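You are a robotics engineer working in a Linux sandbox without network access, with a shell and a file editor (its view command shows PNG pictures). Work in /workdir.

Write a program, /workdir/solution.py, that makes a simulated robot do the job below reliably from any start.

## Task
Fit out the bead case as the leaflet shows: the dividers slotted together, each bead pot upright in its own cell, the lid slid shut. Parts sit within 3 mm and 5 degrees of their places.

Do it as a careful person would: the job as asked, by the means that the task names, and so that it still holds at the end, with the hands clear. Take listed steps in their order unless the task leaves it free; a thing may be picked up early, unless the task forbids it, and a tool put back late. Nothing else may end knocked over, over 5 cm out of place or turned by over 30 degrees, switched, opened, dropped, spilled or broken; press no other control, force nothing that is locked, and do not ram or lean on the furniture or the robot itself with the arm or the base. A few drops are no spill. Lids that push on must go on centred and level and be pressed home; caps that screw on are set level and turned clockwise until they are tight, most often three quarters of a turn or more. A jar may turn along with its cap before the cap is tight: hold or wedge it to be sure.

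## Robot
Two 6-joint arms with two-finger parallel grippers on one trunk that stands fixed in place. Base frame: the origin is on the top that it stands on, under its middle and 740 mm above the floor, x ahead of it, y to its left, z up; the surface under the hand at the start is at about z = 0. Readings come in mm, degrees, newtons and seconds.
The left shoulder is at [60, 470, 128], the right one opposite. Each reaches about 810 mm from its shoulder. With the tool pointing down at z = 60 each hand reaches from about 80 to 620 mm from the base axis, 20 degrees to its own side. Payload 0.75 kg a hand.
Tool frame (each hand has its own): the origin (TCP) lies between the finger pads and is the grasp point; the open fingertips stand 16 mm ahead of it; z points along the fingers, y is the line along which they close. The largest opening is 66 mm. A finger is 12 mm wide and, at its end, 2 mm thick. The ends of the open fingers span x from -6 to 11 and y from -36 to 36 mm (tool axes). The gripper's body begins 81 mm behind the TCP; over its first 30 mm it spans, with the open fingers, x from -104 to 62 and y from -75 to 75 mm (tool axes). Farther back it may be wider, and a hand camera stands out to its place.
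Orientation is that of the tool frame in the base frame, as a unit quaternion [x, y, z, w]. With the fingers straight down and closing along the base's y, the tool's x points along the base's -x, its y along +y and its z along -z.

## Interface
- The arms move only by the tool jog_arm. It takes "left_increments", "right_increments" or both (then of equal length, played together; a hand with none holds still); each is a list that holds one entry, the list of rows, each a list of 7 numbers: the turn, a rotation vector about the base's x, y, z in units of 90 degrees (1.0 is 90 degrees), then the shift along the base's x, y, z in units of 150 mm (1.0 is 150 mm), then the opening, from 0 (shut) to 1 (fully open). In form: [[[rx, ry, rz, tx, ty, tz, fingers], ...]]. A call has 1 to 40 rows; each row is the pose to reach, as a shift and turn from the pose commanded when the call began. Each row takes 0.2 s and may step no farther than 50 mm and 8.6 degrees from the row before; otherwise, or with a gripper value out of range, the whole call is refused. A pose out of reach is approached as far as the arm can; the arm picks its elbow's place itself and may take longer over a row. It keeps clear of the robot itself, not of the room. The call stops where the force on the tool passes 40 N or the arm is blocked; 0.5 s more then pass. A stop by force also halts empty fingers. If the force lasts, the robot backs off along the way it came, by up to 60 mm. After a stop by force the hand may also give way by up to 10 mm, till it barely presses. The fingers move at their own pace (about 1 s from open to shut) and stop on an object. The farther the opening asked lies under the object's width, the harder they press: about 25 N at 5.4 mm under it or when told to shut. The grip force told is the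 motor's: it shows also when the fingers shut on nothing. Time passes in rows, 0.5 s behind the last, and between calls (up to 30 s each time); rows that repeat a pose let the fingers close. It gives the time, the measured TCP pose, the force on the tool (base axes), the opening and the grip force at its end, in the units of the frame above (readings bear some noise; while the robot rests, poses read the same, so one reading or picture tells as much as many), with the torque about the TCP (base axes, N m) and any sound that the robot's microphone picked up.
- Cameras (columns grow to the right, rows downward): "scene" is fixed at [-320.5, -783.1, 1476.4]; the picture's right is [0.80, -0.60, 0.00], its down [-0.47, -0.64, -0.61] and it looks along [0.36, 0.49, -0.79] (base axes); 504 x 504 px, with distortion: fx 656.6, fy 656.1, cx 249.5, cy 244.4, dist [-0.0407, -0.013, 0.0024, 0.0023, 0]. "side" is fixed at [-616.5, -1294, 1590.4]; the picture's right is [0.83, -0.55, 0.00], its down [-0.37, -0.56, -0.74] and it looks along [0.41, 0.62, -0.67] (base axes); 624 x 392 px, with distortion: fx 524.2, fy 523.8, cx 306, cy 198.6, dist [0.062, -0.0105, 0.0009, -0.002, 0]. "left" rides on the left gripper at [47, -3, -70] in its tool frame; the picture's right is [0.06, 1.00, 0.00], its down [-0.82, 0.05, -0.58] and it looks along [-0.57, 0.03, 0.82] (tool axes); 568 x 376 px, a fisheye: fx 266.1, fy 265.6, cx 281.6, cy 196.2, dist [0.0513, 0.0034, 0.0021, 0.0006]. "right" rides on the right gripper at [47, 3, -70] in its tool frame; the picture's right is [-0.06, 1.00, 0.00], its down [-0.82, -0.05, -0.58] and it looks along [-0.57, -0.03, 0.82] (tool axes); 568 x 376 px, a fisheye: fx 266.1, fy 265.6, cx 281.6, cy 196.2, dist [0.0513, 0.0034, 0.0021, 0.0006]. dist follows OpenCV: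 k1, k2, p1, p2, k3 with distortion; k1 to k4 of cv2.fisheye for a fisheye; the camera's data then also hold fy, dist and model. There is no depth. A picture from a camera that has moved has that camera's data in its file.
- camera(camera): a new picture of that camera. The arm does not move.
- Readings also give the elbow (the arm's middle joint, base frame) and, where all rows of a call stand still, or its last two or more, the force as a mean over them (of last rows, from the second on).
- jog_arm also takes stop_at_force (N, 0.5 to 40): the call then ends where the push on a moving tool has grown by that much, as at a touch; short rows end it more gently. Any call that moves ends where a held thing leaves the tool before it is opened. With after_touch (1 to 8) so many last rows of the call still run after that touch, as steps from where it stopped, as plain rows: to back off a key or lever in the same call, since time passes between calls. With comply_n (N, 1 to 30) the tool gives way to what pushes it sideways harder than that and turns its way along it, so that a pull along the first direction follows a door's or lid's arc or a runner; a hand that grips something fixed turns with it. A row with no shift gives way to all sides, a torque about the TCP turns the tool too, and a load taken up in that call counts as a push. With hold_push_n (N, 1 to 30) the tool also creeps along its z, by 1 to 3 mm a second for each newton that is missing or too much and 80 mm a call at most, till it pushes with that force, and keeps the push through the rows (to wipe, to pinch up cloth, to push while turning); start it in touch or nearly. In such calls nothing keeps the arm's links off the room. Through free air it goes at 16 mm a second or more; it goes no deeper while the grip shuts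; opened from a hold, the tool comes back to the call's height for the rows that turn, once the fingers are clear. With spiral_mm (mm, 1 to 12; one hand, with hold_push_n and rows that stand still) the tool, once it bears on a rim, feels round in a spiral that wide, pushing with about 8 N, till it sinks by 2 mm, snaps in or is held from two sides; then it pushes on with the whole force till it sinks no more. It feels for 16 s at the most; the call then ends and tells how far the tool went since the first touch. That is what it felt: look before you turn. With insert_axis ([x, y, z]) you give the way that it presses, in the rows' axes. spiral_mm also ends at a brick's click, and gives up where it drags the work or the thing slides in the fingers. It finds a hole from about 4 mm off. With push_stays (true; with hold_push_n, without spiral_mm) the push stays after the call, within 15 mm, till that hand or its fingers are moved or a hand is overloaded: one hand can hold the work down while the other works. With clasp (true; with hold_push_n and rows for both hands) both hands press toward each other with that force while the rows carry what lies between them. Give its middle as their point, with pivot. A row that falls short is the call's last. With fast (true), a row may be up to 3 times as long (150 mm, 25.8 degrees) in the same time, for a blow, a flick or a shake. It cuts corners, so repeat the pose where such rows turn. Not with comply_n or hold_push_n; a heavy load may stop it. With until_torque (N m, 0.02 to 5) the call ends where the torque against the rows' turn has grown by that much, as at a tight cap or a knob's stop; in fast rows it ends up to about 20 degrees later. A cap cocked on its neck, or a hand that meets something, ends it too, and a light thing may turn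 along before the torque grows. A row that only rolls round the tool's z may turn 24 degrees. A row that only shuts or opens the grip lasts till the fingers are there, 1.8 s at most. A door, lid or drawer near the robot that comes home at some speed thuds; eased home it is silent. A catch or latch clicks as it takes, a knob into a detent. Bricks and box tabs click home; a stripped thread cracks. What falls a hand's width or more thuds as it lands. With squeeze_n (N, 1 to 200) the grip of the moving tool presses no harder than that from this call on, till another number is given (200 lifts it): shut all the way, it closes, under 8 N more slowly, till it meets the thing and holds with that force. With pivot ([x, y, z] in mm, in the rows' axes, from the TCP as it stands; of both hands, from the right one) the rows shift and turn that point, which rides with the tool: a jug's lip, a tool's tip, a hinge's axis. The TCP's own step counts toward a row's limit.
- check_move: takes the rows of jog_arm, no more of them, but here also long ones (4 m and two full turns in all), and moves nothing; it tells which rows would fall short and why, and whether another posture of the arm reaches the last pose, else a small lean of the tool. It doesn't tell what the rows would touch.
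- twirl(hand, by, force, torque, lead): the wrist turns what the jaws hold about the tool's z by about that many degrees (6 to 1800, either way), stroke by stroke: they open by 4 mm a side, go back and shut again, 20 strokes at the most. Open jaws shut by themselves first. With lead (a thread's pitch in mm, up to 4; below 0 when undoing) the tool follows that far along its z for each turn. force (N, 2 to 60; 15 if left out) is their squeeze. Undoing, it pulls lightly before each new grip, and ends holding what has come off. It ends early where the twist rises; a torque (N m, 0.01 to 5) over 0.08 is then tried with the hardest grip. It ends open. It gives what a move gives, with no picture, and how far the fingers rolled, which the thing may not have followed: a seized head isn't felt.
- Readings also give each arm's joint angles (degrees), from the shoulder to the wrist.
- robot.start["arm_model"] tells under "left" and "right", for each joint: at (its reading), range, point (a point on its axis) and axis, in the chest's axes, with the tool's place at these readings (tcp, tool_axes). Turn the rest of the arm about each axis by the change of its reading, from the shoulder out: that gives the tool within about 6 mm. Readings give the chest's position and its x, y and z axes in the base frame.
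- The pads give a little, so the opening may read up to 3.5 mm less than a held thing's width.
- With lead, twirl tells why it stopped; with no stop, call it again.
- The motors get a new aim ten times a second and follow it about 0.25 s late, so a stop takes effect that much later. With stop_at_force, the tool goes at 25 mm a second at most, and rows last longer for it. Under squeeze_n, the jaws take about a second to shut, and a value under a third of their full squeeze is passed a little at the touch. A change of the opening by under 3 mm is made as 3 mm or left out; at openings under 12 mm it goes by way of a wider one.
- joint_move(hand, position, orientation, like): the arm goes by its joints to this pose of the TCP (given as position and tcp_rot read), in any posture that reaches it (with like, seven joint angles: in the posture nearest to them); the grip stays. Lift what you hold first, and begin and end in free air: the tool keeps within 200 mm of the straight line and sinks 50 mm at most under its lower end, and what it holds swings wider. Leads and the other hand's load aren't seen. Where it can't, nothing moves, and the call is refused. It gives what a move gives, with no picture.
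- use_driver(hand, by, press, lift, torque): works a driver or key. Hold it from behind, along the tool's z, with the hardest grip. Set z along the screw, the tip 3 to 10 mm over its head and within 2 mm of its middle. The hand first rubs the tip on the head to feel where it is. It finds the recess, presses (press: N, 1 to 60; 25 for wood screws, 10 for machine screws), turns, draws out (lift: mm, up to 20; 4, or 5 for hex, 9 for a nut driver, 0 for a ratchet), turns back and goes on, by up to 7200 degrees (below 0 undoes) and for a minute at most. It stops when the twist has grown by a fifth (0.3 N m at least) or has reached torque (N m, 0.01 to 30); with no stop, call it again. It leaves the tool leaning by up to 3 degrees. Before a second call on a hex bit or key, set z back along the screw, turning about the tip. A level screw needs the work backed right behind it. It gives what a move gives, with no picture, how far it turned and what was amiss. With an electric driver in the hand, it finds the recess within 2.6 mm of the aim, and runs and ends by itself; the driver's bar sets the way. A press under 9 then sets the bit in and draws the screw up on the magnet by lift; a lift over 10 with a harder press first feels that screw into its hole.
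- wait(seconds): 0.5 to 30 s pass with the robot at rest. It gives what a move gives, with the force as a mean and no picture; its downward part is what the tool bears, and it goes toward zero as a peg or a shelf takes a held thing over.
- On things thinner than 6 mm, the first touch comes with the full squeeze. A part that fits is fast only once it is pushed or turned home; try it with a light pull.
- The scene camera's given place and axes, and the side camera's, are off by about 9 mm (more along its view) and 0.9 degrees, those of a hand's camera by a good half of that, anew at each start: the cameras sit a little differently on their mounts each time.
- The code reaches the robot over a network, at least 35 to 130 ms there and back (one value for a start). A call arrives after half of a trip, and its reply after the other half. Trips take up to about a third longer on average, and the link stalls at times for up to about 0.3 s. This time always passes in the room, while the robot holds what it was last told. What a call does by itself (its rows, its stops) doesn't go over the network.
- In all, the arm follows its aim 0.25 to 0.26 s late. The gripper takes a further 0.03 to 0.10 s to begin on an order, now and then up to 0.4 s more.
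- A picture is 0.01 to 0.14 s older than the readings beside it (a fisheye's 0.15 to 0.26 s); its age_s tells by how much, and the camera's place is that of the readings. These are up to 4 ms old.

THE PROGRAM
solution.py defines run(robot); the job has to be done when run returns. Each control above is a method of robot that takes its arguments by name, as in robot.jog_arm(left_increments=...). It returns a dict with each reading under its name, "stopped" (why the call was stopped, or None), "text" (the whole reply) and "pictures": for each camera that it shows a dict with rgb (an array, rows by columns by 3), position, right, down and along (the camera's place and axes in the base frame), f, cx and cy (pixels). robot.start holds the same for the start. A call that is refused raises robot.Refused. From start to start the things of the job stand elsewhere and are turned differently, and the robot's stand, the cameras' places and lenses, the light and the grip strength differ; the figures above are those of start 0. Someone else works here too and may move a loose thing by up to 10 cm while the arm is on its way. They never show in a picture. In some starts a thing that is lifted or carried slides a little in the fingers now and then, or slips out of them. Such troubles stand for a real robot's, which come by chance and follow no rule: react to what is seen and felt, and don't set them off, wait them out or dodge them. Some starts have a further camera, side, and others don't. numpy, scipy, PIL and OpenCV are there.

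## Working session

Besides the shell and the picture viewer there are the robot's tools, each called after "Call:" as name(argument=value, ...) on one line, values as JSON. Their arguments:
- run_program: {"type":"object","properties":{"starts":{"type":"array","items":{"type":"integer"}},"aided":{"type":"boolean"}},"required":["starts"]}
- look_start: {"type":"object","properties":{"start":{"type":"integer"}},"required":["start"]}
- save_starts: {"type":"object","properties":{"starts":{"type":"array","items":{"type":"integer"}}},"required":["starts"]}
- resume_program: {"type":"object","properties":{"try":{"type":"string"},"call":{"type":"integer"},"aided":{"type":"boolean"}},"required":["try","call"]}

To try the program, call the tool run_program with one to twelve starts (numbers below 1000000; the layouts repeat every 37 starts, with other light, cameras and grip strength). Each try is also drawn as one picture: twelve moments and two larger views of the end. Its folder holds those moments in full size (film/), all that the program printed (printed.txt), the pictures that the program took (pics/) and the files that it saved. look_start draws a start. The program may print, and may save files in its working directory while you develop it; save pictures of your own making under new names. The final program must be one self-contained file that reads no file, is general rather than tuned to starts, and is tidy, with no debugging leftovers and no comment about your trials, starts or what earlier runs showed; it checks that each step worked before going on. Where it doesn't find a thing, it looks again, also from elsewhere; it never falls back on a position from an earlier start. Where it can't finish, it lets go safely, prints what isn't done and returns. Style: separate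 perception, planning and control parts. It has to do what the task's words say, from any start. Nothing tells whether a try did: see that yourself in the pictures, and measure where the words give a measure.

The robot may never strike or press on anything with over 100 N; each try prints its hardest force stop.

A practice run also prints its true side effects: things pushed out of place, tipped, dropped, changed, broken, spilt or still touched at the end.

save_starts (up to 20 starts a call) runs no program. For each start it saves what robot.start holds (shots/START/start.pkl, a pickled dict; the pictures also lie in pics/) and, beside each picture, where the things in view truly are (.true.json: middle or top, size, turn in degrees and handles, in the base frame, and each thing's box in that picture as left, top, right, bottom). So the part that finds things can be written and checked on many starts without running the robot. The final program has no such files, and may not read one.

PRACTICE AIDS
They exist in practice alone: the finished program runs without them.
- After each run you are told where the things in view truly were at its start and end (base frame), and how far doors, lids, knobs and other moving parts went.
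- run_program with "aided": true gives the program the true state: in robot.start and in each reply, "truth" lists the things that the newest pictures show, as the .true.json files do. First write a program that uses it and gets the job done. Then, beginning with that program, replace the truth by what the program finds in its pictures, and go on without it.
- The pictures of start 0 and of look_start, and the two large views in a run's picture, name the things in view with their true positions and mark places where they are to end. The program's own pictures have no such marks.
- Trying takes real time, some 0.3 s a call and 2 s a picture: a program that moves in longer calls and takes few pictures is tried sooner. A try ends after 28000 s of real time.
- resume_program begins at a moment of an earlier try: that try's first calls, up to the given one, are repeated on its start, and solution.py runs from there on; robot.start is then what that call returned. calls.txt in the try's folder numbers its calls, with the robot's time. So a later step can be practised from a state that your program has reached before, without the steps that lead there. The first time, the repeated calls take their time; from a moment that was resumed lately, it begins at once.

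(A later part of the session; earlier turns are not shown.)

```bash
cd /workdir
P=runs/005_start8/pics; python3 - <<'E'
import cv2,numpy as np
P='runs/005_start8/pics/'
def g(f,x0,y0,x1,y1,sc):
    im=cv2.imread(P+f)[y0:y1,x0:x1].astype(np.float32)/255
    im=(np.clip(im*2.6,0,1)**.8*255).astype(np.uint8); return cv2.resize(im,None,fx=sc,fy=sc,interpolation=cv2.INTER_CUBIC)
a=g('020_right.png',330,120,568,376,3); b=g('025_right.png',290,120,528,376,3)
c=g('005_left.png',190,145,340,285,5); d=g('010_left.png',195,140,330,280,5)
top=np.hstack([a,b]); bot=np.hstack([c,d]); w=max(top.shape[1],bot.shape[1])
pad=lambda i:np.pad(i,((0,0),(0,w-i.shape[1]),(0,0)))
cv2.imwrite('view/a.png',np.vstack([pad(top),pad(bot)]))
E
```

```text
(no output)
```

View /workdir/view/a.png

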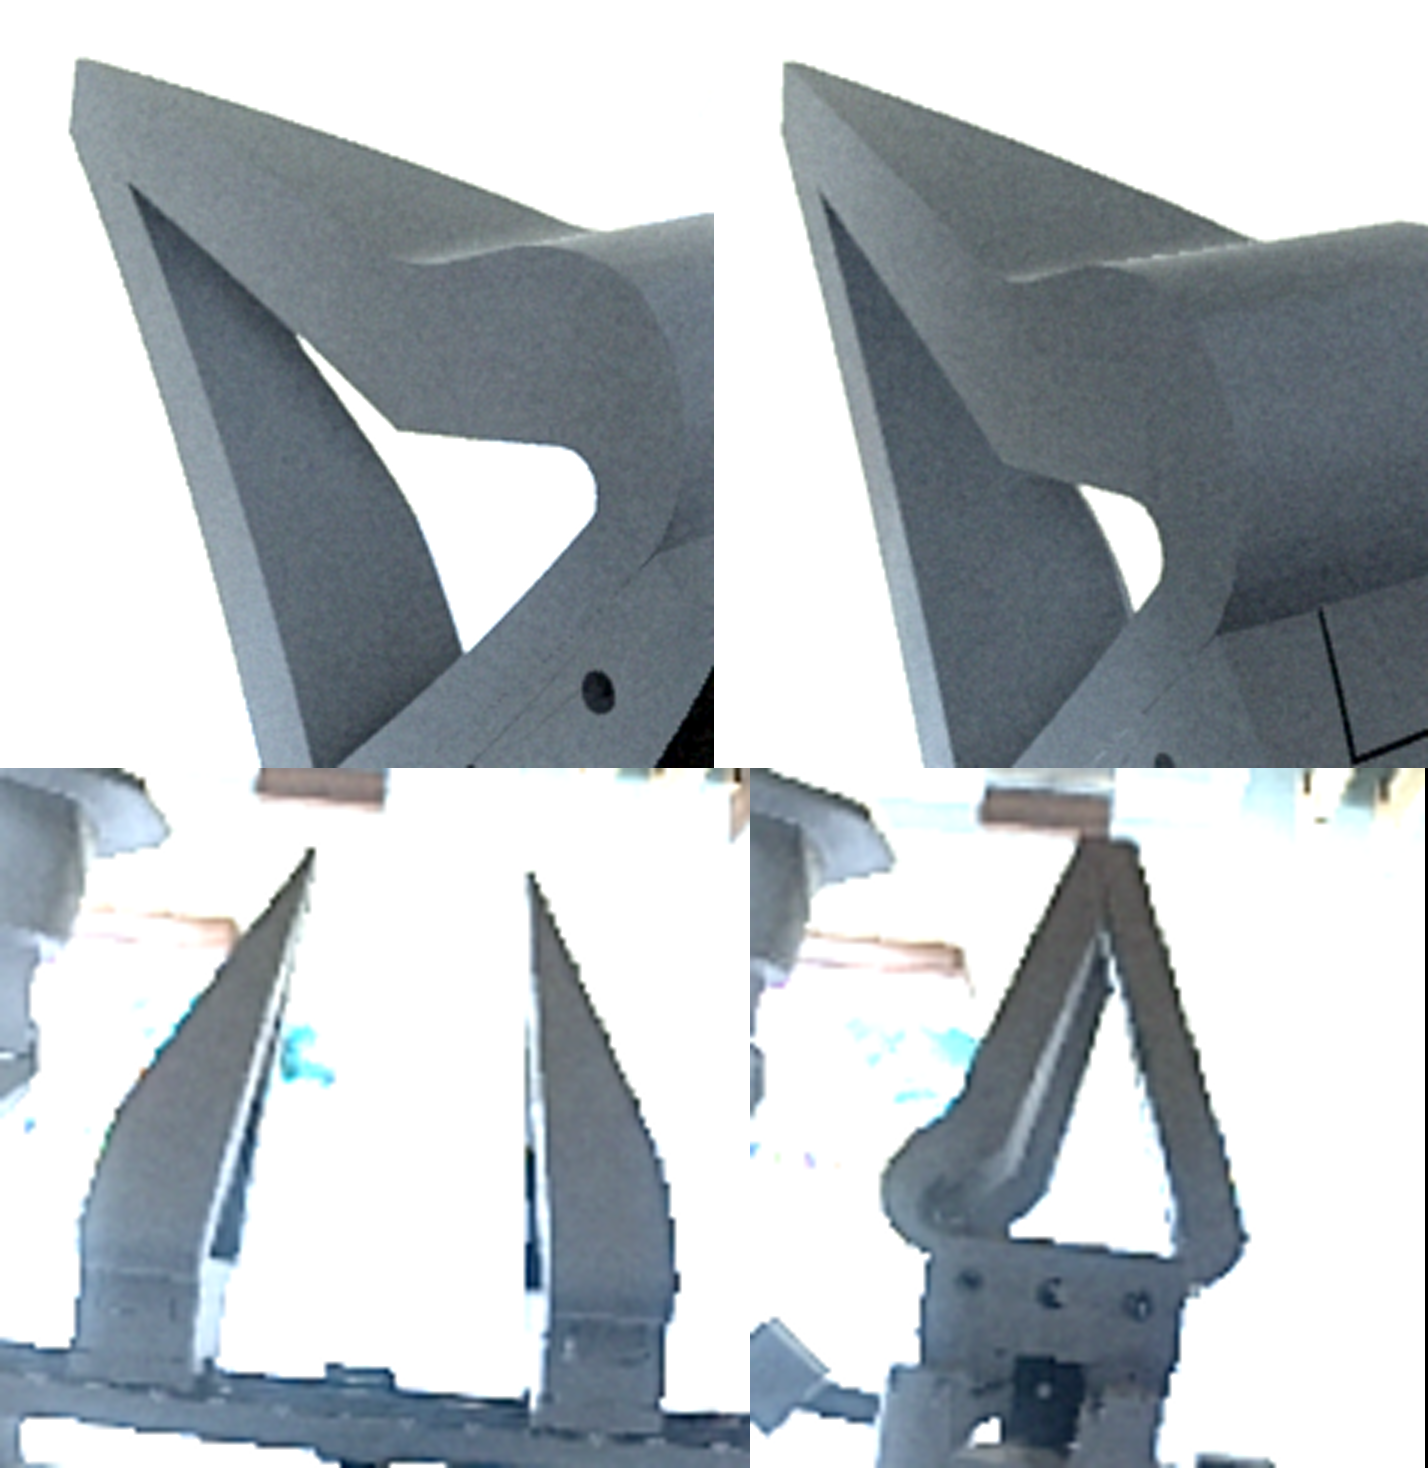

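```bash
cd /workdir; ls -la; ls tools exp runs; wc -l tools/* exp/*
```

```text
total 48
drwxr-xr-x  9 agent agent 4096 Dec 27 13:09 .
drwxr-xr-x 22 root  root  4096 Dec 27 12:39 ..
drwxr-xr-x  2 agent agent 4096 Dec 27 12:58 exp
drwxr-xr-x  2 agent agent 4096 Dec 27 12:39 pics
drwxr-xr-x 10 agent agent 4096 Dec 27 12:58 runs
drwxr-xr-x 39 agent agent 4096 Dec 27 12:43 shots
-rw-r--r--  1 agent agent 5167 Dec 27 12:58 solution.py
drwxr-xr-x  3 agent agent 4096 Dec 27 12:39 start0
drwxr-xr-x  2 agent agent 4096 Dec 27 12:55 tools
drwxr-xr-x  2 agent agent 4096 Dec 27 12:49 view
exp:
base.py
jm.py
kin.py

runs:
003_start8
004_start8
005_start8
006_start8
007_start8
008_start0
008_start3
008_start8

tools:
crop.py
kin0.py
lib0.py
lib1.py
mont.py
plot.py
sheet.py
summ.py
   26 tools/crop.py
   23 tools/kin0.py
   51 tools/lib0.py
  153 tools/lib1.py
   14 tools/mont.py
   17 tools/plot.py
   11 tools/sheet.py
   13 tools/summ.py
   28 exp/base.py
   13 exp/jm.py
   25 exp/kin.py
  374 total
```

```bash
cd /workdir; cat tools/lib0.py tools/lib1.py tools/kin0.py
```

```text
import numpy as np,cv2,json,pickle
from scipy.spatial.transform import Rotation as Rot
from scipy.optimize import least_squares
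def T(R=np.eye(3),p=(0,0,0)):
    M=np.eye(4); M[:3,:3]=R; M[:3,3]=p; return M
def inv(M): return T(M[:3,:3].T,-M[:3,:3].T@M[:3,3])
def ex(v): return T(Rot.from_rotvec(v[:3]).as_matrix(),v[3:])
def lg(M): return np.r_[Rot.from_matrix(M[:3,:3]).as_rotvec(),M[:3,3]]
def tr(M,P): return np.asarray(P,float)@M[:3,:3].T+M[:3,3]
def camT(p):
    R=np.array([p['right'],p['down'],p['along']],float).T
    U,_,V=np.linalg.svd(R); return T(U@V,p['position'])
def proj(p,Pc):
    Pc=np.asarray(Pc,float); k=p['dist']
    if p['model']=='fisheye':
        r=np.hypot(Pc[...,0],Pc[...,1])+1e-9; t=np.arctan2(r,Pc[...,2]); t2=t*t
        td=t*(1+t2*(k[0]+t2*(k[1]+t2*(k[2]+t2*k[3]))))
        return np.stack([p['f']*td*Pc[...,0]/r+p['cx'],p['fy']*td*Pc[...,1]/r+p['cy']],-1)
    x=Pc[...,0]/Pc[...,2];y=Pc[...,1]/Pc[...,2];r2=x*x+y*y;s=1+r2*(k[0]+r2*(k[1]+r2*k[4]))
    return np.stack([p['f']*(x*s+2*k[2]*x*y+k[3]*(r2+2*x*x))+p['cx'],p['fy']*(y*s+k[2]*(r2+2*y*y)+2*k[3]*x*y)+p['cy']],-1)
def unproj(p,uv):
    uv=np.asarray(uv,float); k=p['dist']
    x=(uv[...,0]-p['cx'])/p['f'];y=(uv[...,1]-p['cy'])/p['fy'];td=np.hypot(x,y)+1e-12;t=td.copy()
    for _ in range(12):
        t2=t*t; t=td/(1+t2*(k[0]+t2*(k[1]+t2*(k[2]+t2*k[3]))))
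    return np.stack([np.sin(t)*x/td,np.sin(t)*y/td,np.cos(t)],-1)
def load(run):
    log=pickle.load(open(run+'/log.pkl','rb')); out=[]; last=None
    for kind,a,r in log:
        if 'right_position' in r: last=r
        for c,p in r.get('pictures',{}).items():
            p=dict(p); p['cam']=c; p['state']=last; p['tag']=a; p['truth']=r.get('truth'); out.append(p)
    return out
def toolT(st,h): return T(Rot.from_quat(st[h+'_tcp_rot']).as_matrix(),st[h+'_position'])
def draw(p,C,segs,sc=2,col=(0,255,255),im=None):
    if im is None:
        im=p['rgb'][:,:,::-1].astype(np.float32)/255
        im=(np.clip(im/np.percentile(im,99),0,1)**0.75*255).astype(np.uint8)
        im=cv2.resize(im,None,fx=sc,fy=sc,interpolation=cv2.INTER_CUBIC)
    for a,b in segs:
        a=np.array(a,float);b=np.array(b,float)
        P=a+np.linspace(0,1,30)[:,None]*(b-a); Pc=tr(inv(C),P); uv=(proj(p,Pc)+.5)*sc-.5
        ok=Pc[:,2]>5
        if ok.sum()>1: cv2.polylines(im,[(uv[ok]*16).astype(np.int32)],False,col,1,cv2.LINE_AA,4)
    return im
def rect(x0,x1,y0,y1,z): return [((x0,y0,z),(x1,y0,z)),((x1,y0,z),(x1,y1,z)),((x1,y1,z),(x0,y1,z)),((x0,y1,z),(x0,y0,z))]
def sheet(ims,cols,out):
    h=max(i.shape[0] for i in ims);w=max(i.shape[1] for i in ims)
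    M=np.zeros(((len(ims)+cols-1)//cols*h,cols*w,3),np.uint8)
    for k,i in enumerate(ims): M[(k//cols)*h:(k//cols)*h+i.shape[0],(k%cols)*w:(k%cols)*w+i.shape[1]]=i
    cv2.imwrite(out,M)
from lib0 import *
from scipy import ndimage as ndi
def hidden(P,o,boxes,eps=0.3):
    d=P-o; L=np.linalg.norm(d,axis=1); d=d/L[:,None]; d[np.abs(d)<1e-9]=1e-9
    B=np.array(boxes,float); lo=B[:,0::2]+eps; hi=B[:,1::2]-eps
    t0=(lo[None]-o)/d[:,None]; t1=(hi[None]-o)/d[:,None]
    a=np.minimum(t0,t1).max(2); b=np.maximum(t0,t1).min(2)
    return ((a<b)&(b>0)&(a<L[:,None]-0.2)).any(1)
def prep(p):
    if 'lin' in p: return
    im=p['rgb'].astype(np.float32)
    p['lin']=cv2.GaussianBlur(im,(0,0),0.6)
    b=cv2.GaussianBlur(im,(0,0),1.2)
    p['wood']=(b[...,0]-b[...,2])/(b.sum(2)+40)
    h,w=im.shape[:2]
    m=np.zeros((h,w),np.uint8)
    g=p['state'][p['cam']+'_finger_gap']
    if p['cam']=='right': a=285-1.35*g; b_=285+1.35*g
    else: a=268-1.3*g;b_=268+1.3*g
    cv2.fillPoly(m,[np.array([(a+3,138),(a+8,172),(a-40,376),(0,376),(0,205),(a-100,185)],np.int32),np.array([(b_-3,132),(b_-8,165),(b_+60,376),(568,376),(568,180),(b_+100,168)],np.int32)],1)
    yy,xx=np.mgrid[:h,:w]; m[np.hypot(xx-p['cx'],yy-p['cy'])>300]=1
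    m[:3]=1;m[-3:]=1;m[:,:3]=1;m[:,-3:]=1
    p['free']=ndi.distance_transform_edt(m==0).astype(np.float32)
def samp(im,uv): 
    s=uv.shape[:-1]; u=uv.reshape(s[0],-1,2).astype(np.float32)
    o=cv2.remap(im,u[...,0],u[...,1],cv2.INTER_LINEAR,borderMode=cv2.BORDER_REPLICATE)
    return o.reshape(s+im.shape[2:])
def points(segs,step):
    I=[];S=[]
    for i,s in enumerate(segs):
        n=max(1,int(np.linalg.norm(np.subtract(s[1],s[0]))/step)); I+=[i]*n; S+=list((np.arange(n)+.5)/n)
    return np.array(I),np.array(S)
def at(segs,I,S):
    A=np.array([s[0] for s in segs],float)[I];B=np.array([s[1] for s in segs],float)[I]
    D=B-A; return A+S[:,None]*D, D/np.linalg.norm(D,axis=1)[:,None]
def view(p,C,P,D,boxes,margin=2):
    Pc=tr(inv(C),P); uv=proj(p,Pc); t=proj(p,tr(inv(C),P+D*.5))-uv; ln=np.linalg.norm(t,axis=1)+1e-9; t/=ln[:,None]
    ok=(Pc[:,2]>10)&(uv[:,0]>0)&(uv[:,0]<567)&(uv[:,1]>0)&(uv[:,1]<375)&(ln>0.08)
    ok&=samp(p['free'],uv[:,None])[:,0]>margin
    if len(boxes): ok&=~hidden(P,C[:3,3],boxes)
    return uv,t,np.stack([-t[:,1],t[:,0]],1),ok
def search(p,uv,t,n,r,key='lin',sign=None):
    s=np.arange(-r-1,r+1.01,0.5); w=np.array([-1.5,0,1.5])
    g=uv[:,None,None]+s[None,:,None,None]*n[:,None,None]+w[None,None,:,None]*t[:,None,None]
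    v=samp(p[key],g).mean(2)
    d=v[:,2:]-v[:,:-2]; s=s[1:-1]
    if key=='lin': m=np.linalg.norm(d,axis=2); lev=v[:,1:-1].mean((1,2)); rel=m/(lev[:,None]+20)
    else: m=np.maximum(d*sign[:,None],0); rel=m
    pk=(m[:,1:-1]>=m[:,:-2])&(m[:,1:-1]>m[:,2:])
    sc=m[:,1:-1]*pk*np.exp(-.5*(s[1:-1]/r)**2)
    k=sc.argmax(1)+1; i=np.arange(len(k))
    a,b,c=m[i,k-1],m[i,k],m[i,k+1]
    off=s[k]+.5*np.clip((a-c)/(2*(a-2*b+c)-1e-9),-.5,.5)
    return off,rel[i,k]*(sc.max(1)>0)
def case_model(d):
    X,Y,x,y,zt,zr,zg,zf=[d[k] for k in 'X Y x y zt zr zg zf'.split()]
    sil=[((X,-Y,zt),(X,Y,zt)),((X,Y,zt),(-X,Y,zt)),((-X,Y,zt),(-X,-Y,zt)),((-x,-Y,zr),(x,-Y,zr))]
    segs=list(sil)
    segs+=[((x,-Y+10,zt),(x,y,zt)),((x,y,zt),(-x,y,zt)),((-x,y,zt),(-x,-Y+10,zt)),((-x,-y,zr),(x,-y,zr))]
    for s in(-1,1): segs+=[((s*x,-y+4,zg),(s*x,y,zg)),((s*x,-y,zr),(s*x,y,zr))]
    segs+=rect(-X,X,-Y,Y,12)
    segs+=[((a*X,b*Y,12),(a*X,b*Y,zt)) for a in(-1,1) for b in(-1,1)]
    segs+=rect(-x,x,-y,y,zf)
    boxes=[(-X,X,-Y,Y,12,zf),(-X,X,y,Y,12,zt),(-X,X,-Y,-y,12,zr)]
    for s in(-1,1):
        boxes+=[(*sorted((s*x,s*X)),-Y,Y,12,zr),(*sorted((s*(x+4),s*X)),-Y,Y,12,zt),(*sorted((s*x,s*X)),-Y+3,Y,zg,zt)]
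    return segs,boxes
def solve(p,C,P,n,tgt,w,C0=None,scale=1):
    def f(v):
        r=((proj(p,tr(inv(C@ex(v*[.01,.01,.01,1,1,1])),P))-tgt)*n).sum(1)*w
        if C0 is not None: r=np.r_[r,lg(inv(C0)@C@ex(v*[.01,.01,.01,1,1,1]))*[20,20,20,.15,.15,.15]*scale*.5]
        return r
    s=least_squares(f,np.zeros(6),loss='cauchy',f_scale=scale,max_nfev=8)
    return C@ex(s.x*[.01,.01,.01,1,1,1])
def coarse(p,C,d):
    segs,boxes=case_model(d); segs=segs[:4]+segs[12:20]
    I,S=points(segs,5); P,D=at(segs,I,S); C0=C
    for r in (30,20,12,8,5,3):
        uv,t,n,ok=view(p,C,P,D,boxes)
        # keep silhouette samples only
        o=C[:3,3]; sg=[]
        for s in(-1,1):
            ray=unproj(p,uv+s*2*n)@C[:3,:3].T; sg.append(hidden(o+ray*2000,o,boxes,0))
        ok&=sg[0]!=sg[1]; sign=np.where(sg[1],1.,-1)
        off,st=search(p,uv[ok],t[ok],n[ok],r,'wood',sign[ok])
        tg=uv[ok]+off[:,None]*n[ok]
        w=np.clip(st/0.03,0,1)*(samp(p['free'],tg[:,None])[:,0]>2)
        C=solve(p,C,P[ok],n[ok],tg,w,C0,scale=r/4)
    return C
def matches(p,C,segs,boxes,r,step=3,thr=.04):
    I,S=points(segs,step); P,D=at(segs,I,S)
    uv,t,n,ok=view(p,C,P,D,boxes,r+1)
    if ok.sum()==0: return I[ok],S[ok],n[ok],uv[ok],S[ok]
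    off,st=search(p,uv[ok],t[ok],n[ok],r)
    g=st>thr
    return I[ok][g],S[ok][g],n[ok][g],(uv[ok]+off[:,None]*n[ok])[g],np.clip(st[g]/.2,0,1)
def fine(p,C,segs,boxes,rs=(2.5,1.5),C0=None):
    for r in rs:
        I,S,n,tg,w=matches(p,C,segs,boxes,r)
        C=solve(p,C,at(segs,I,S)[0],n,tg,w,C0,scale=r/4)
    return C
def drawvis(p,C,segs,boxes,sc=2,step=1.5,col=(0,255,255),im=None):
    im=draw(p,C,[],sc,im=im)
    I,S=points(segs,step);P,D=at(segs,I,S);uv,t,n,ok=view(p,C,P,D,boxes)
    for u in ((uv[ok]+.5)*sc-.5).round().astype(int): im[u[1],u[0]]=col
    return im
def bundle(ps,Cs,model,d,keys,rs=(2,1.5,1.2),freeC=True,step=3):
    from scipy.sparse import lil_matrix
    for r in rs:
        segs,boxes=model(d); M=[matches(p,C,segs,boxes,r,step) for p,C in zip(ps,Cs)]
        nk=len(keys); sc=np.array([.01,.01,.01,1,1,1])
        def f(v):
            dd=dict(d); dd.update({k:d[k]+x for k,x in zip(keys,v)}); sg=model(dd)[0]; o=[]
            for j,(p,C,(I,S,n,tg,w)) in enumerate(zip(ps,Cs,M)):
                u=v[nk+6*j:nk+6*j+6] if freeC else np.zeros(6)
                o.append(((proj(p,tr(inv(C@ex(u*sc)),at(sg,I,S)[0]))-tg)*n).sum(1)*w if len(I) else np.zeros(0)); o.append(u*.02)
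            return np.concatenate(o+[v[:nk]*.05])
        N=sum(len(m[0])+6 for m in M)+nk; nv=nk+6*len(ps)*freeC; J=lil_matrix((N,nv),dtype=int); J[:,:nk]=1; a=0
        if freeC:
            for j,m in enumerate(M): J[a:a+len(m[0])+6,nk+6*j:nk+6*j+6]=1; a+=len(m[0])+6
        s=least_squares(f,np.zeros(nv),jac_sparsity=J,loss='cauchy',f_scale=.3,max_nfev=12)
        d=dict(d); d.update({k:d[k]+x for k,x in zip(keys,s.x)})
        if freeC: Cs=[C@ex(s.x[nk+6*j:nk+6*j+6]*sc) for j,C in enumerate(Cs)]
        print('med res %.3f n %d'%(np.median(np.abs(s.fun)),N),{k:round(float(d[k]),2) for k in keys})
    return Cs,d
def withK(p,d):
    q=dict(p); q['f']=p['f']+d.get('df',0); q['fy']=p['fy']+d.get('df',0)+d.get('dfy',0); q['cx']=p['cx']+d.get('dcx',0); q['cy']=p['cy']+d.get('dcy',0)
    q['dist']=np.array(p['dist'])+[d.get('dk1',0)*.01,d.get('dk2',0)*.01,0,0]; return q
def bundle(ps,Cs,model,d,keys,rs=(2,1.5,1.2),freeC=True,step=3,quiet=False,iters=6):
    d=dict(d); Cs=list(Cs); sc=np.array([.01,.01,.01,1,1,1]); nk=len(keys)
    for k in keys: d.setdefault(k,0.)
    for r in rs:
        segs,boxes=model(d); M=[matches(withK(p,d),C,segs,boxes,r,step) for p,C in zip(ps,Cs)]
        def res(dd,sg,j,C):
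            I,S,n,tg,w=M[j]
            if not len(I): return np.zeros(0)
            return ((proj(withK(ps[j],dd),tr(inv(C),at(sg,I,S)[0]))-tg)*n).sum(1)
        for it in range(iters):
            nv=nk+6*len(ps); H=np.eye(nv)*1e-3; g=np.zeros(nv); sg=model(d)[0]; allr=[]
            alt=[]
            for k in keys: dd=dict(d); dd[k]+=.01; alt.append((dd,model(dd)[0]))
            for j,C in enumerate(Cs):
                r0=res(d,sg,j,C); allr.append(r0)
                if not len(r0): continue
                J=[(res(dd,s2,j,C)-r0)/.01 for dd,s2 in alt]+[(res(d,sg,j,C@ex(np.eye(6)[i]*sc*.01))-r0)/.01*freeC for i in range(6)]
                J=np.array(J).T; w=M[j][4]**2/(1+(r0/.3)**2); ix=np.r_[:nk,nk+6*j:nk+6*j+6]
                H[np.ix_(ix,ix)]+=J.T@(J*w[:,None]); g[ix]+=J.T@(w*r0)
            x=-np.linalg.solve(H,g)
            for k,v in zip(keys,x): d[k]+=v
            Cs=[C@ex(x[nk+6*j:nk+6*j+6]*sc) for j,C in enumerate(Cs)]
    sd=np.sqrt(np.diag(np.linalg.inv(H)))*.3
    if not quiet: print('med res %.3f n %d'%(np.median(np.abs(np.concatenate(allr))),sum(map(len,allr))),' '.join('%s=%.2f(%.2f)'%(k,d[k],s) for k,s in zip(keys,sd)))
    return Cs,d
from lib0 import *
J6=[0,1,3,4,5,6]
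class Kin:
    def __init__(s,start,h):
        m=start['arm_model'][h]; s.at=np.array(m['at'])[J6]; s.pt=np.array(m['point'])[J6]+[0,0,128]; s.ax=np.array(m['axis'])[J6]
        s.ax/=np.linalg.norm(s.ax,axis=1)[:,None]
        U,_,V=np.linalg.svd(np.array(m['tool_axes']).T); s.M=T(U@V,np.array(m['tcp'])+[0,0,128]); s.rng=np.array(m['range'])[J6]
    def fk(s,q,jac=False):
        G=np.eye(4); A=[];P=[]
        for a,p,d in zip(s.ax,s.pt,np.radians(q-s.at)):
            A.append(G[:3,:3]@a);P.append(tr(G,p))
            R=Rot.from_rotvec(a*d).as_matrix(); G=G@T(R,p-R@p)
        G=G@s.M
        if not jac: return G
        A=np.array(A);P=np.array(P)
        return G,np.r_[A.T,np.cross(A,G[:3,3]-P).T*np.pi/180],A,P
    def ik(s,G,q):
        q=np.array(q,float)
        for _ in range(30):
            F,J,_,_=s.fk(q,1); e=np.r_[Rot.from_matrix(G[:3,:3]@F[:3,:3].T).as_rotvec(degrees=True),G[:3,3]-F[:3,3]]
            dq=np.linalg.solve(J.T@J+1e-6*np.eye(6),J.T@e); q+=dq*min(1,15/np.abs(dq).max())
            if np.abs(dq).max()<1e-4: break
        return q
```

View /workdir/start0/pics/000_scene.png

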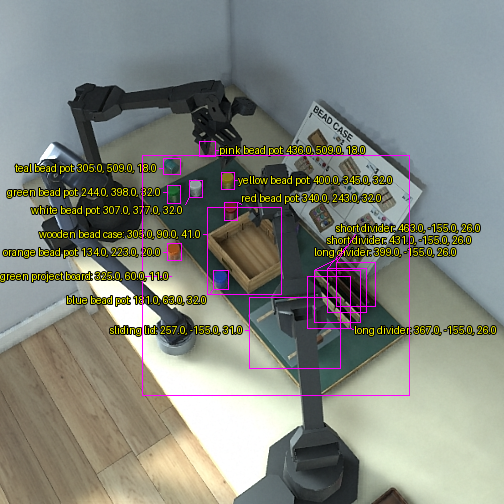

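```bash
cd /workdir; cat exp/base.py exp/kin.py exp/jm.py; sed -n '/^def run/,$p' solution.py; cat /tmp/b.py; cat tools/sheet.py tools/crop.py tools/summ.py tools/plot.py; ls runs/004_start8/pics runs/005_start8/pics | grep png | tr '\n' ' '
```

```text
import numpy as np, pickle, time
from scipy.spatial.transform import Rotation as Rot
DOWN=np.diag([-1.,1,-1])
def RR(yaw=0,pitch=0,roll=0):
    # yaw about base z; pitch about tool y; roll about tool x
    return Rot.from_euler('z',yaw,degrees=True).as_matrix()@DOWN@Rot.from_euler('y',pitch,degrees=True).as_matrix()@Rot.from_euler('x',roll,degrees=True).as_matrix()
class Dev:
    def __init__(s,robot):
        s.r=robot; s.last=robot.start; s.log=[('start',None,robot.start)]
        s.cmd={h:[np.array(robot.start[h+'_position']),Rot.from_quat(robot.start[h+'_tcp_rot']).as_matrix()] for h in('left','right')}
        s.grip={h:min(1,robot.start[h+'_finger_gap']/66) for h in('left','right')}
    def pose(s,h): return np.array(s.last[h+'_position']),Rot.from_quat(s.last[h+'_tcp_rot']).as_matrix()
    def go(s,h,p=None,R=None,g=None,step=30,hold=1,tag='',**kw):
        p0,R0=s.cmd[h]
        p=p0 if p is None else np.array(p,float); R=R0 if R is None else R
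        if g is not None: s.grip[h]=g
        rv=Rot.from_matrix(R@R0.T).as_rotvec(degrees=True); d=p-p0
        n=int(max(1,np.ceil(np.linalg.norm(d)/step),np.ceil(np.linalg.norm(rv)/7)))
        rows=[list(rv*k/n/90)+list(d*k/n/150)+[s.grip[h]] for k in list(range(1,n+1))+[n]*hold]
        t=time.time()
        r=s.r.jog_arm(**{h+'_increments':[rows]},**kw)
        s.cmd[h]=[p,R]; s.last=r; s.log.append(('jog',(h,p,R,s.grip[h],tag),r))
        pp,Rm=s.pose(h)
        print(tag,h,'cmd',p.round(1),'err',(pp-p).round(1),Rot.from_matrix(Rm@R.T).as_rotvec(degrees=True).round(2),'F',r[h+'_ft_force'],'gap',r[h+'_finger_gap'],'t',r['time'],'stop',r['stopped'],list(r.get('pictures',{})),'%.1fs'%(time.time()-t))
        return r
    def cam(s,c,tag=''):
        r=s.r.camera(camera=c); s.log.append(('cam',(c,tag),r)); return r
    def save(s): pickle.dump(s.log,open('log.pkl','wb'))
J6=[0,1,3,4,5,6]
def T(R=np.eye(3),p=(0,0,0)):
    M=np.eye(4); M[:3,:3]=R; M[:3,3]=p; return M
def tr(M,P): return np.asarray(P,float)@M[:3,:3].T+M[:3,3]
class Kin:
    def __init__(s,start,h):
        m=start['arm_model'][h]; s.at=np.array(m['at'])[J6]; s.pt=np.array(m['point'])[J6]+[0,0,128]; s.ax=np.array(m['axis'])[J6]
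        s.ax/=np.linalg.norm(s.ax,axis=1)[:,None]
        U,_,V=np.linalg.svd(np.array(m['tool_axes']).T); s.M=T(U@V,np.array(m['tcp'])+[0,0,128]); s.rng=np.array(m['range'])[J6]
    def fk(s,q,jac=False):
        G=np.eye(4); A=[];P=[]
        for a,p,d in zip(s.ax,s.pt,np.radians(q-s.at)):
            A.append(G[:3,:3]@a);P.append(tr(G,p))
            R=Rot.from_rotvec(a*d).as_matrix(); G=G@T(R,p-R@p)
        G=G@s.M
        if not jac: return G
        A=np.array(A);P=np.array(P)
        return G,np.r_[A.T,np.cross(A,G[:3,3]-P).T*np.pi/180],A,P
    def ik(s,G,q):
        q=np.array(q,float)
        for _ in range(30):
            F,J,_,_=s.fk(q,1); e=np.r_[Rot.from_matrix(G[:3,:3]@F[:3,:3].T).as_rotvec(degrees=True),G[:3,3]-F[:3,3]]
            dq=np.linalg.solve(J.T@J+1e-6*np.eye(6),J.T@e); q+=dq*min(1,15/np.abs(dq).max())
            if np.abs(dq).max()<1e-4: break
        return q
def jmove(d,K,h,q1,tag='',g=None):
    p0,R0=d.cmd[h]; q0=K.ik(T(R0,p0),np.array(d.last[h+'_joint angles'])[J6])
    if g is not None: d.grip[h]=g
    n=1
    while True:
        Gs=[K.fk(q0+(q1-q0)*k/n) for k in range(n+1)]
        if all(np.linalg.norm(a[:3,3]-b[:3,3])<40 and Rot.from_matrix(a[:3,:3]@b[:3,:3].T).magnitude()<np.radians(8) for a,b in zip(Gs,Gs[1:])): break
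        n+=1
    if min(G[2,3] for G in Gs)<100 or n>38: return False
    rows=[list(Rot.from_matrix(G[:3,:3]@R0.T).as_rotvec(degrees=True)/90)+list((G[:3,3]-p0)/150)+[d.grip[h]] for G in Gs[1:]+Gs[-1:]*2]
    r=d.r.jog_arm(**{h+'_increments':[rows]}); d.cmd[h]=[Gs[-1][:3,3],Gs[-1][:3,:3]]; d.last=r; d.log.append(('jog',(h,*d.cmd[h],d.grip[h],tag),r))
    if r['stopped'] or any('reach' in k for k in r): print('TROUBLE',r['stopped'],[v for k,v in r.items() if 'reach' in k],q1.round())
    return True
def run(robot):
    d=Dev(robot); rng=np.random.default_rng(1)
    cy=[t for t in robot.start['truth'] if 'case' in t['name']][0]['centre'][1]
    try:
        for h,o,sg in (('right','left',1),('left','right',-1)):
            K=Kin(robot.start,h)
            p=d.cmd[o][0]; d.go(o,[p[0],p[1],280],hold=0); d.go(o,[330,sg*430,280],RR(),hold=0)
            n=0
            while n<36:
                yaw=rng.uniform(-180,180); R=RR(yaw,rng.uniform(-15,35),rng.uniform(-20,20))
                look=R@np.array([-.42,0,.9]); dist=rng.uniform(170,330)
                cam=np.array([305,cy,50])+np.r_[rng.uniform(-40,40,2),0]-look*dist
                p=cam-R@np.array([47,0,-70])
                back=p-R[:,2]*150
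                if p[2]<115 or max(p[0],back[0])>400 or min(p[0],back[0])<170: continue
                qn=np.array(d.last[h+'_joint angles'])[J6]; q=K.ik(T(R,p),qn)
                if np.abs(K.fk(q)-T(R,p)).max()>.1 or (q<K.rng[:,0]+8).any() or (q>K.rng[:,1]-8).any() or q[4]<25 or abs(q[3])>70 or abs(q[5]-qn[5])>120: continue
                if jmove(d,K,h,q): d.cam(h); n+=1
            q=K.ik(T(RR(),[300,cy-sg*100,250]),np.array([55,20,0,0,90,55.])); jmove(d,K,h,q)
    finally: d.save()
import sys,glob; sys.path.insert(0,'tools')
from lib1 import *; from kin0 import *
np.set_printoptions(precision=2,suppress=True,linewidth=200)
out=pickle.load(open('/tmp/cal.pkl','rb')); sc=np.array([np.pi/180]*3+[1]*3)
def grav(K,q):
    G,J,A,P=K.fk(q,1)
    ms=[(.8,(P[1]+P[2])/2,1),(.35,(P[2]+P[3])/2,2),(.4,(P[3]+P[4])/2,3),(.15,P[5],4),(.75,tr(G,[-10,0,-120]),5)]
    return np.array([sum(np.cross(c-P[j],[0,0,-9.81*m])@A[j]/1000 for m,c,k in ms if k>=j) for j in range(6)])
for (s,h),(K,L) in out.items():
    L=[l for l in L if l['frac']>.65]
    for l in L:
        f=lambda v:((proj(l['K'],tr(inv(l['C']@ex(v*sc)),l['P']))-l['tg'])*l['n']).sum(1)
        r0=f(np.zeros(6)); J=np.array([(f(np.eye(6)[i]*.01)-r0)/.01 for i in range(6)]).T; w=l['w']**2/(1+(r0/.3)**2)
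        H=J.T@(J*w[:,None])/w.sum(); l['S']=np.linalg.cholesky(H).T; l['g']=grav(K,l['q'])
    X0=inv(K.fk(L[0]['q']))@L[0]['G']; qm=np.mean([l['q'] for l in L],0)
    def fit(terms,show=False):
        n=6+6*len(terms)
        def model(v,l):
            e=np.zeros(6); B=np.eye(4); q=l['q']; Y=np.eye(4)
            for k,t in enumerate(terms):
                c=v[6+6*k:12+6*k]
                if t=='off': e+=c
                if t=='grav': e+=c*l['g']
                if t=='lin': e+=c*np.radians(q-qm)
                if t=='sin': e+=c*np.sin(np.radians(q))
                if t=='cos': e+=c*np.cos(np.radians(q))
                if t=='sin2': e+=c*np.sin(2*np.radians(q))
                if t=='cos2': e+=c*np.cos(2*np.radians(q))
                if t=='sgn': e+=c*np.tanh(l['g']/.03)
                if t=='base': B=T(p=K.pt[0])@ex(c*sc)@T(p=-K.pt[0])
            return B@K.fk(q+e)@X0@ex(v[:6]*sc)
        def f(v): return np.concatenate([l['S']@(lg(inv(l['C'])@model(v,l))/sc) for l in L]+[v*.02])
        r=least_squares(f,np.zeros(n),method='lm'); e=np.linalg.norm(r.fun[:-n].reshape(-1,6),axis=1)
        print(s,h,terms,'rms px %.2f med %.2f'%(np.sqrt((e**2).mean()),np.median(e)))
        if show:
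            for t,c in zip(['X']+terms,r.x.reshape(-1,6)): print('    ',t,c)
    fit(['off']); fit(['off','grav'],1); fit(['off','grav','lin']); fit(['off','grav','sgn']); fit(['off','grav','base']); fit(['off','grav','sin','cos'])
import sys,cv2,numpy as np,os
out=sys.argv[1]; cols=int(sys.argv[2]); sc=float(sys.argv[3]); fs=sys.argv[4:]
ims=[]
for f in fs:
    im=cv2.imread(f); im=cv2.resize(im,None,fx=sc,fy=sc,interpolation=cv2.INTER_CUBIC if sc>1 else cv2.INTER_AREA)
    cv2.putText(im,os.path.basename(f)[:-4],(5,18),0,0.55,(0,255,255),1); ims.append(im)
h=max(i.shape[0] for i in ims);w=max(i.shape[1] for i in ims)
rows=(len(ims)+cols-1)//cols
M=np.zeros((rows*h,cols*w,3),np.uint8)
for k,i in enumerate(ims): M[(k//cols)*h:(k//cols)*h+i.shape[0],(k%cols)*w:(k%cols)*w+i.shape[1]]=i
cv2.imwrite(out,M)
import sys,cv2,numpy as np
# crop.py out scale  file x0 y0 x1 y1 [file ...]
out=sys.argv[1]; sc=float(sys.argv[2]); a=sys.argv[3:]
ims=[]
while a:
    f=a[0]; x0,y0,x1,y1=map(int,a[1:5]); a=a[5:]
    im=cv2.imread(f)[y0:y1,x0:x1].astype(np.float32)/255
    im=(np.clip(im/np.percentile(im,99.5),0,1)**0.7*255).astype(np.uint8)
    im=cv2.resize(im,None,fx=sc,fy=sc,interpolation=cv2.INTER_CUBIC)
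    st=20 if sc<7 else 10
    for x in range((x0+st-1)//st*st,x1,st):
        X=int((x-x0+.5)*sc); cv2.line(im,(X,0),(X,6),(0,255,255),1); cv2.putText(im,str(x),(X-12,17),0,0.38,(0,255,255),1)
    for y in range((y0+st-1)//st*st,y1,st):
        Y=int((y-y0+.5)*sc); cv2.line(im,(0,Y),(6,Y),(0,255,255),1); cv2.putText(im,str(y),(8,Y+4),0,0.38,(0,255,255),1)
    ims.append(im)
W=1700; rows=[[]]; w=0
for im in ims:
    if w+im.shape[1]>W and rows[-1]: rows.append([]); w=0
    rows[-1].append(im); w+=im.shape[1]+4
H=sum(max(i.shape[0] for i in r)+4 for r in rows); W=max(sum(i.shape[1]+4 for i in r) for r in rows)
M=np.zeros((H,W,3),np.uint8); y=0
for r in rows:
    x=0
    for i in r: M[y:y+i.shape[0],x:x+i.shape[1]]=i; x+=i.shape[1]+4
    y+=max(i.shape[0] for i in r)+4
cv2.imwrite(out,M)
import json,pickle,glob,sys
for s in range(37):
    th={}
    for f in sorted(glob.glob(f'shots/{s}/pics/*.true.json')):
        for t in json.load(open(f))['things']:
            th[(t['name'],tuple(t['centre']))]=t
    d=pickle.load(open(f'shots/{s}/start.pkl','rb'))
    print('==',s,list(d['pictures']),d['left_position'],d['right_position'], d['chest position'])
    o=[]
    for (n,c),t in th.items():
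        if 'pot' in n: o.append(f"{n.split()[0]}{[int(x) for x in c]}{'T' if t['tilt'] else ''}{'' if t['size']==[36,36,40] else t['size']}")
        else: print('  ',n,c,t['size'],t['yaw'],t['tilt'],t['foot_top_z'])
    print('  ',' '.join(o))
import numpy as np,cv2
COL=[(200,0,0),(0,0,220),(0,150,0),(0,150,200),(160,0,160),(0,0,0),(150,150,0)]
def plot(series,title='',w=480,h=330,line=True):
    im=np.full((h,w,3),255,np.uint8)
    xs=np.concatenate([np.asarray(s[0],float) for s in series]);ys=np.concatenate([np.asarray(s[1],float) for s in series])
    x0,x1,y0,y1=xs.min(),xs.max()+1e-9,ys.min(),ys.max()+1e-9
    f=lambda x,y:(int(45+(x-x0)/(x1-x0)*(w-55)),int(h-22-(y-y0)/(y1-y0)*(h-45)))
    def ticks(a,b):
        st=10**np.floor(np.log10((b-a)/3)); st*=[1,2,5][int(np.searchsorted([2,5],(b-a)/3/st))]
        return np.arange(np.ceil(a/st)*st,b,st)
    for t in ticks(x0,x1): cv2.line(im,f(t,y0),f(t,y1),(225,225,225)); cv2.putText(im,'%.3g'%round(t,6),(f(t,y0)[0]-10,h-6),0,.38,(0,0,0))
    for t in ticks(y0,y1): cv2.line(im,f(x0,t),f(x1,t),(225,225,225)); cv2.putText(im,'%.3g'%round(t,6),(2,f(x0,t)[1]+4),0,.38,(0,0,0))
    for k,s in enumerate(series):
        P=[f(x,y) for x,y in zip(s[0],s[1])]
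        if line: cv2.polylines(im,[np.array(P,np.int32)],False,COL[k%7],1,cv2.LINE_AA)
        for p in P: cv2.circle(im,p,2,COL[k%7],-1)
    cv2.putText(im,title,(50,14),0,.48,(0,0,0)); return im
000_left.png 000_right.png 000_scene.png 000_side.png 003_right.png 006_right.png 008_right.png 011_right.png 013_right.png 016_right.png 019_right.png 022_right.png 024_right.png 027_right.png 030_right.png 032_right.png 035_right.png 037_right.png 040_right.png 041_scene.png 000_left.png 000_right.png 000_scene.png 000_side.png 005_left.png 008_left.png 010_left.png 013_left.png 014_scene.png 018_right.png 020_right.png 022_right.png 025_right.png 027_right.png 029_right.png 034_right.png 039_right.png 044_right.png 048_right.png 053_right.png 058_right.png 063_right.png 067_right.png 072_right.png 077_right.png 082_right.png 086_right.png 092_right.png 
```

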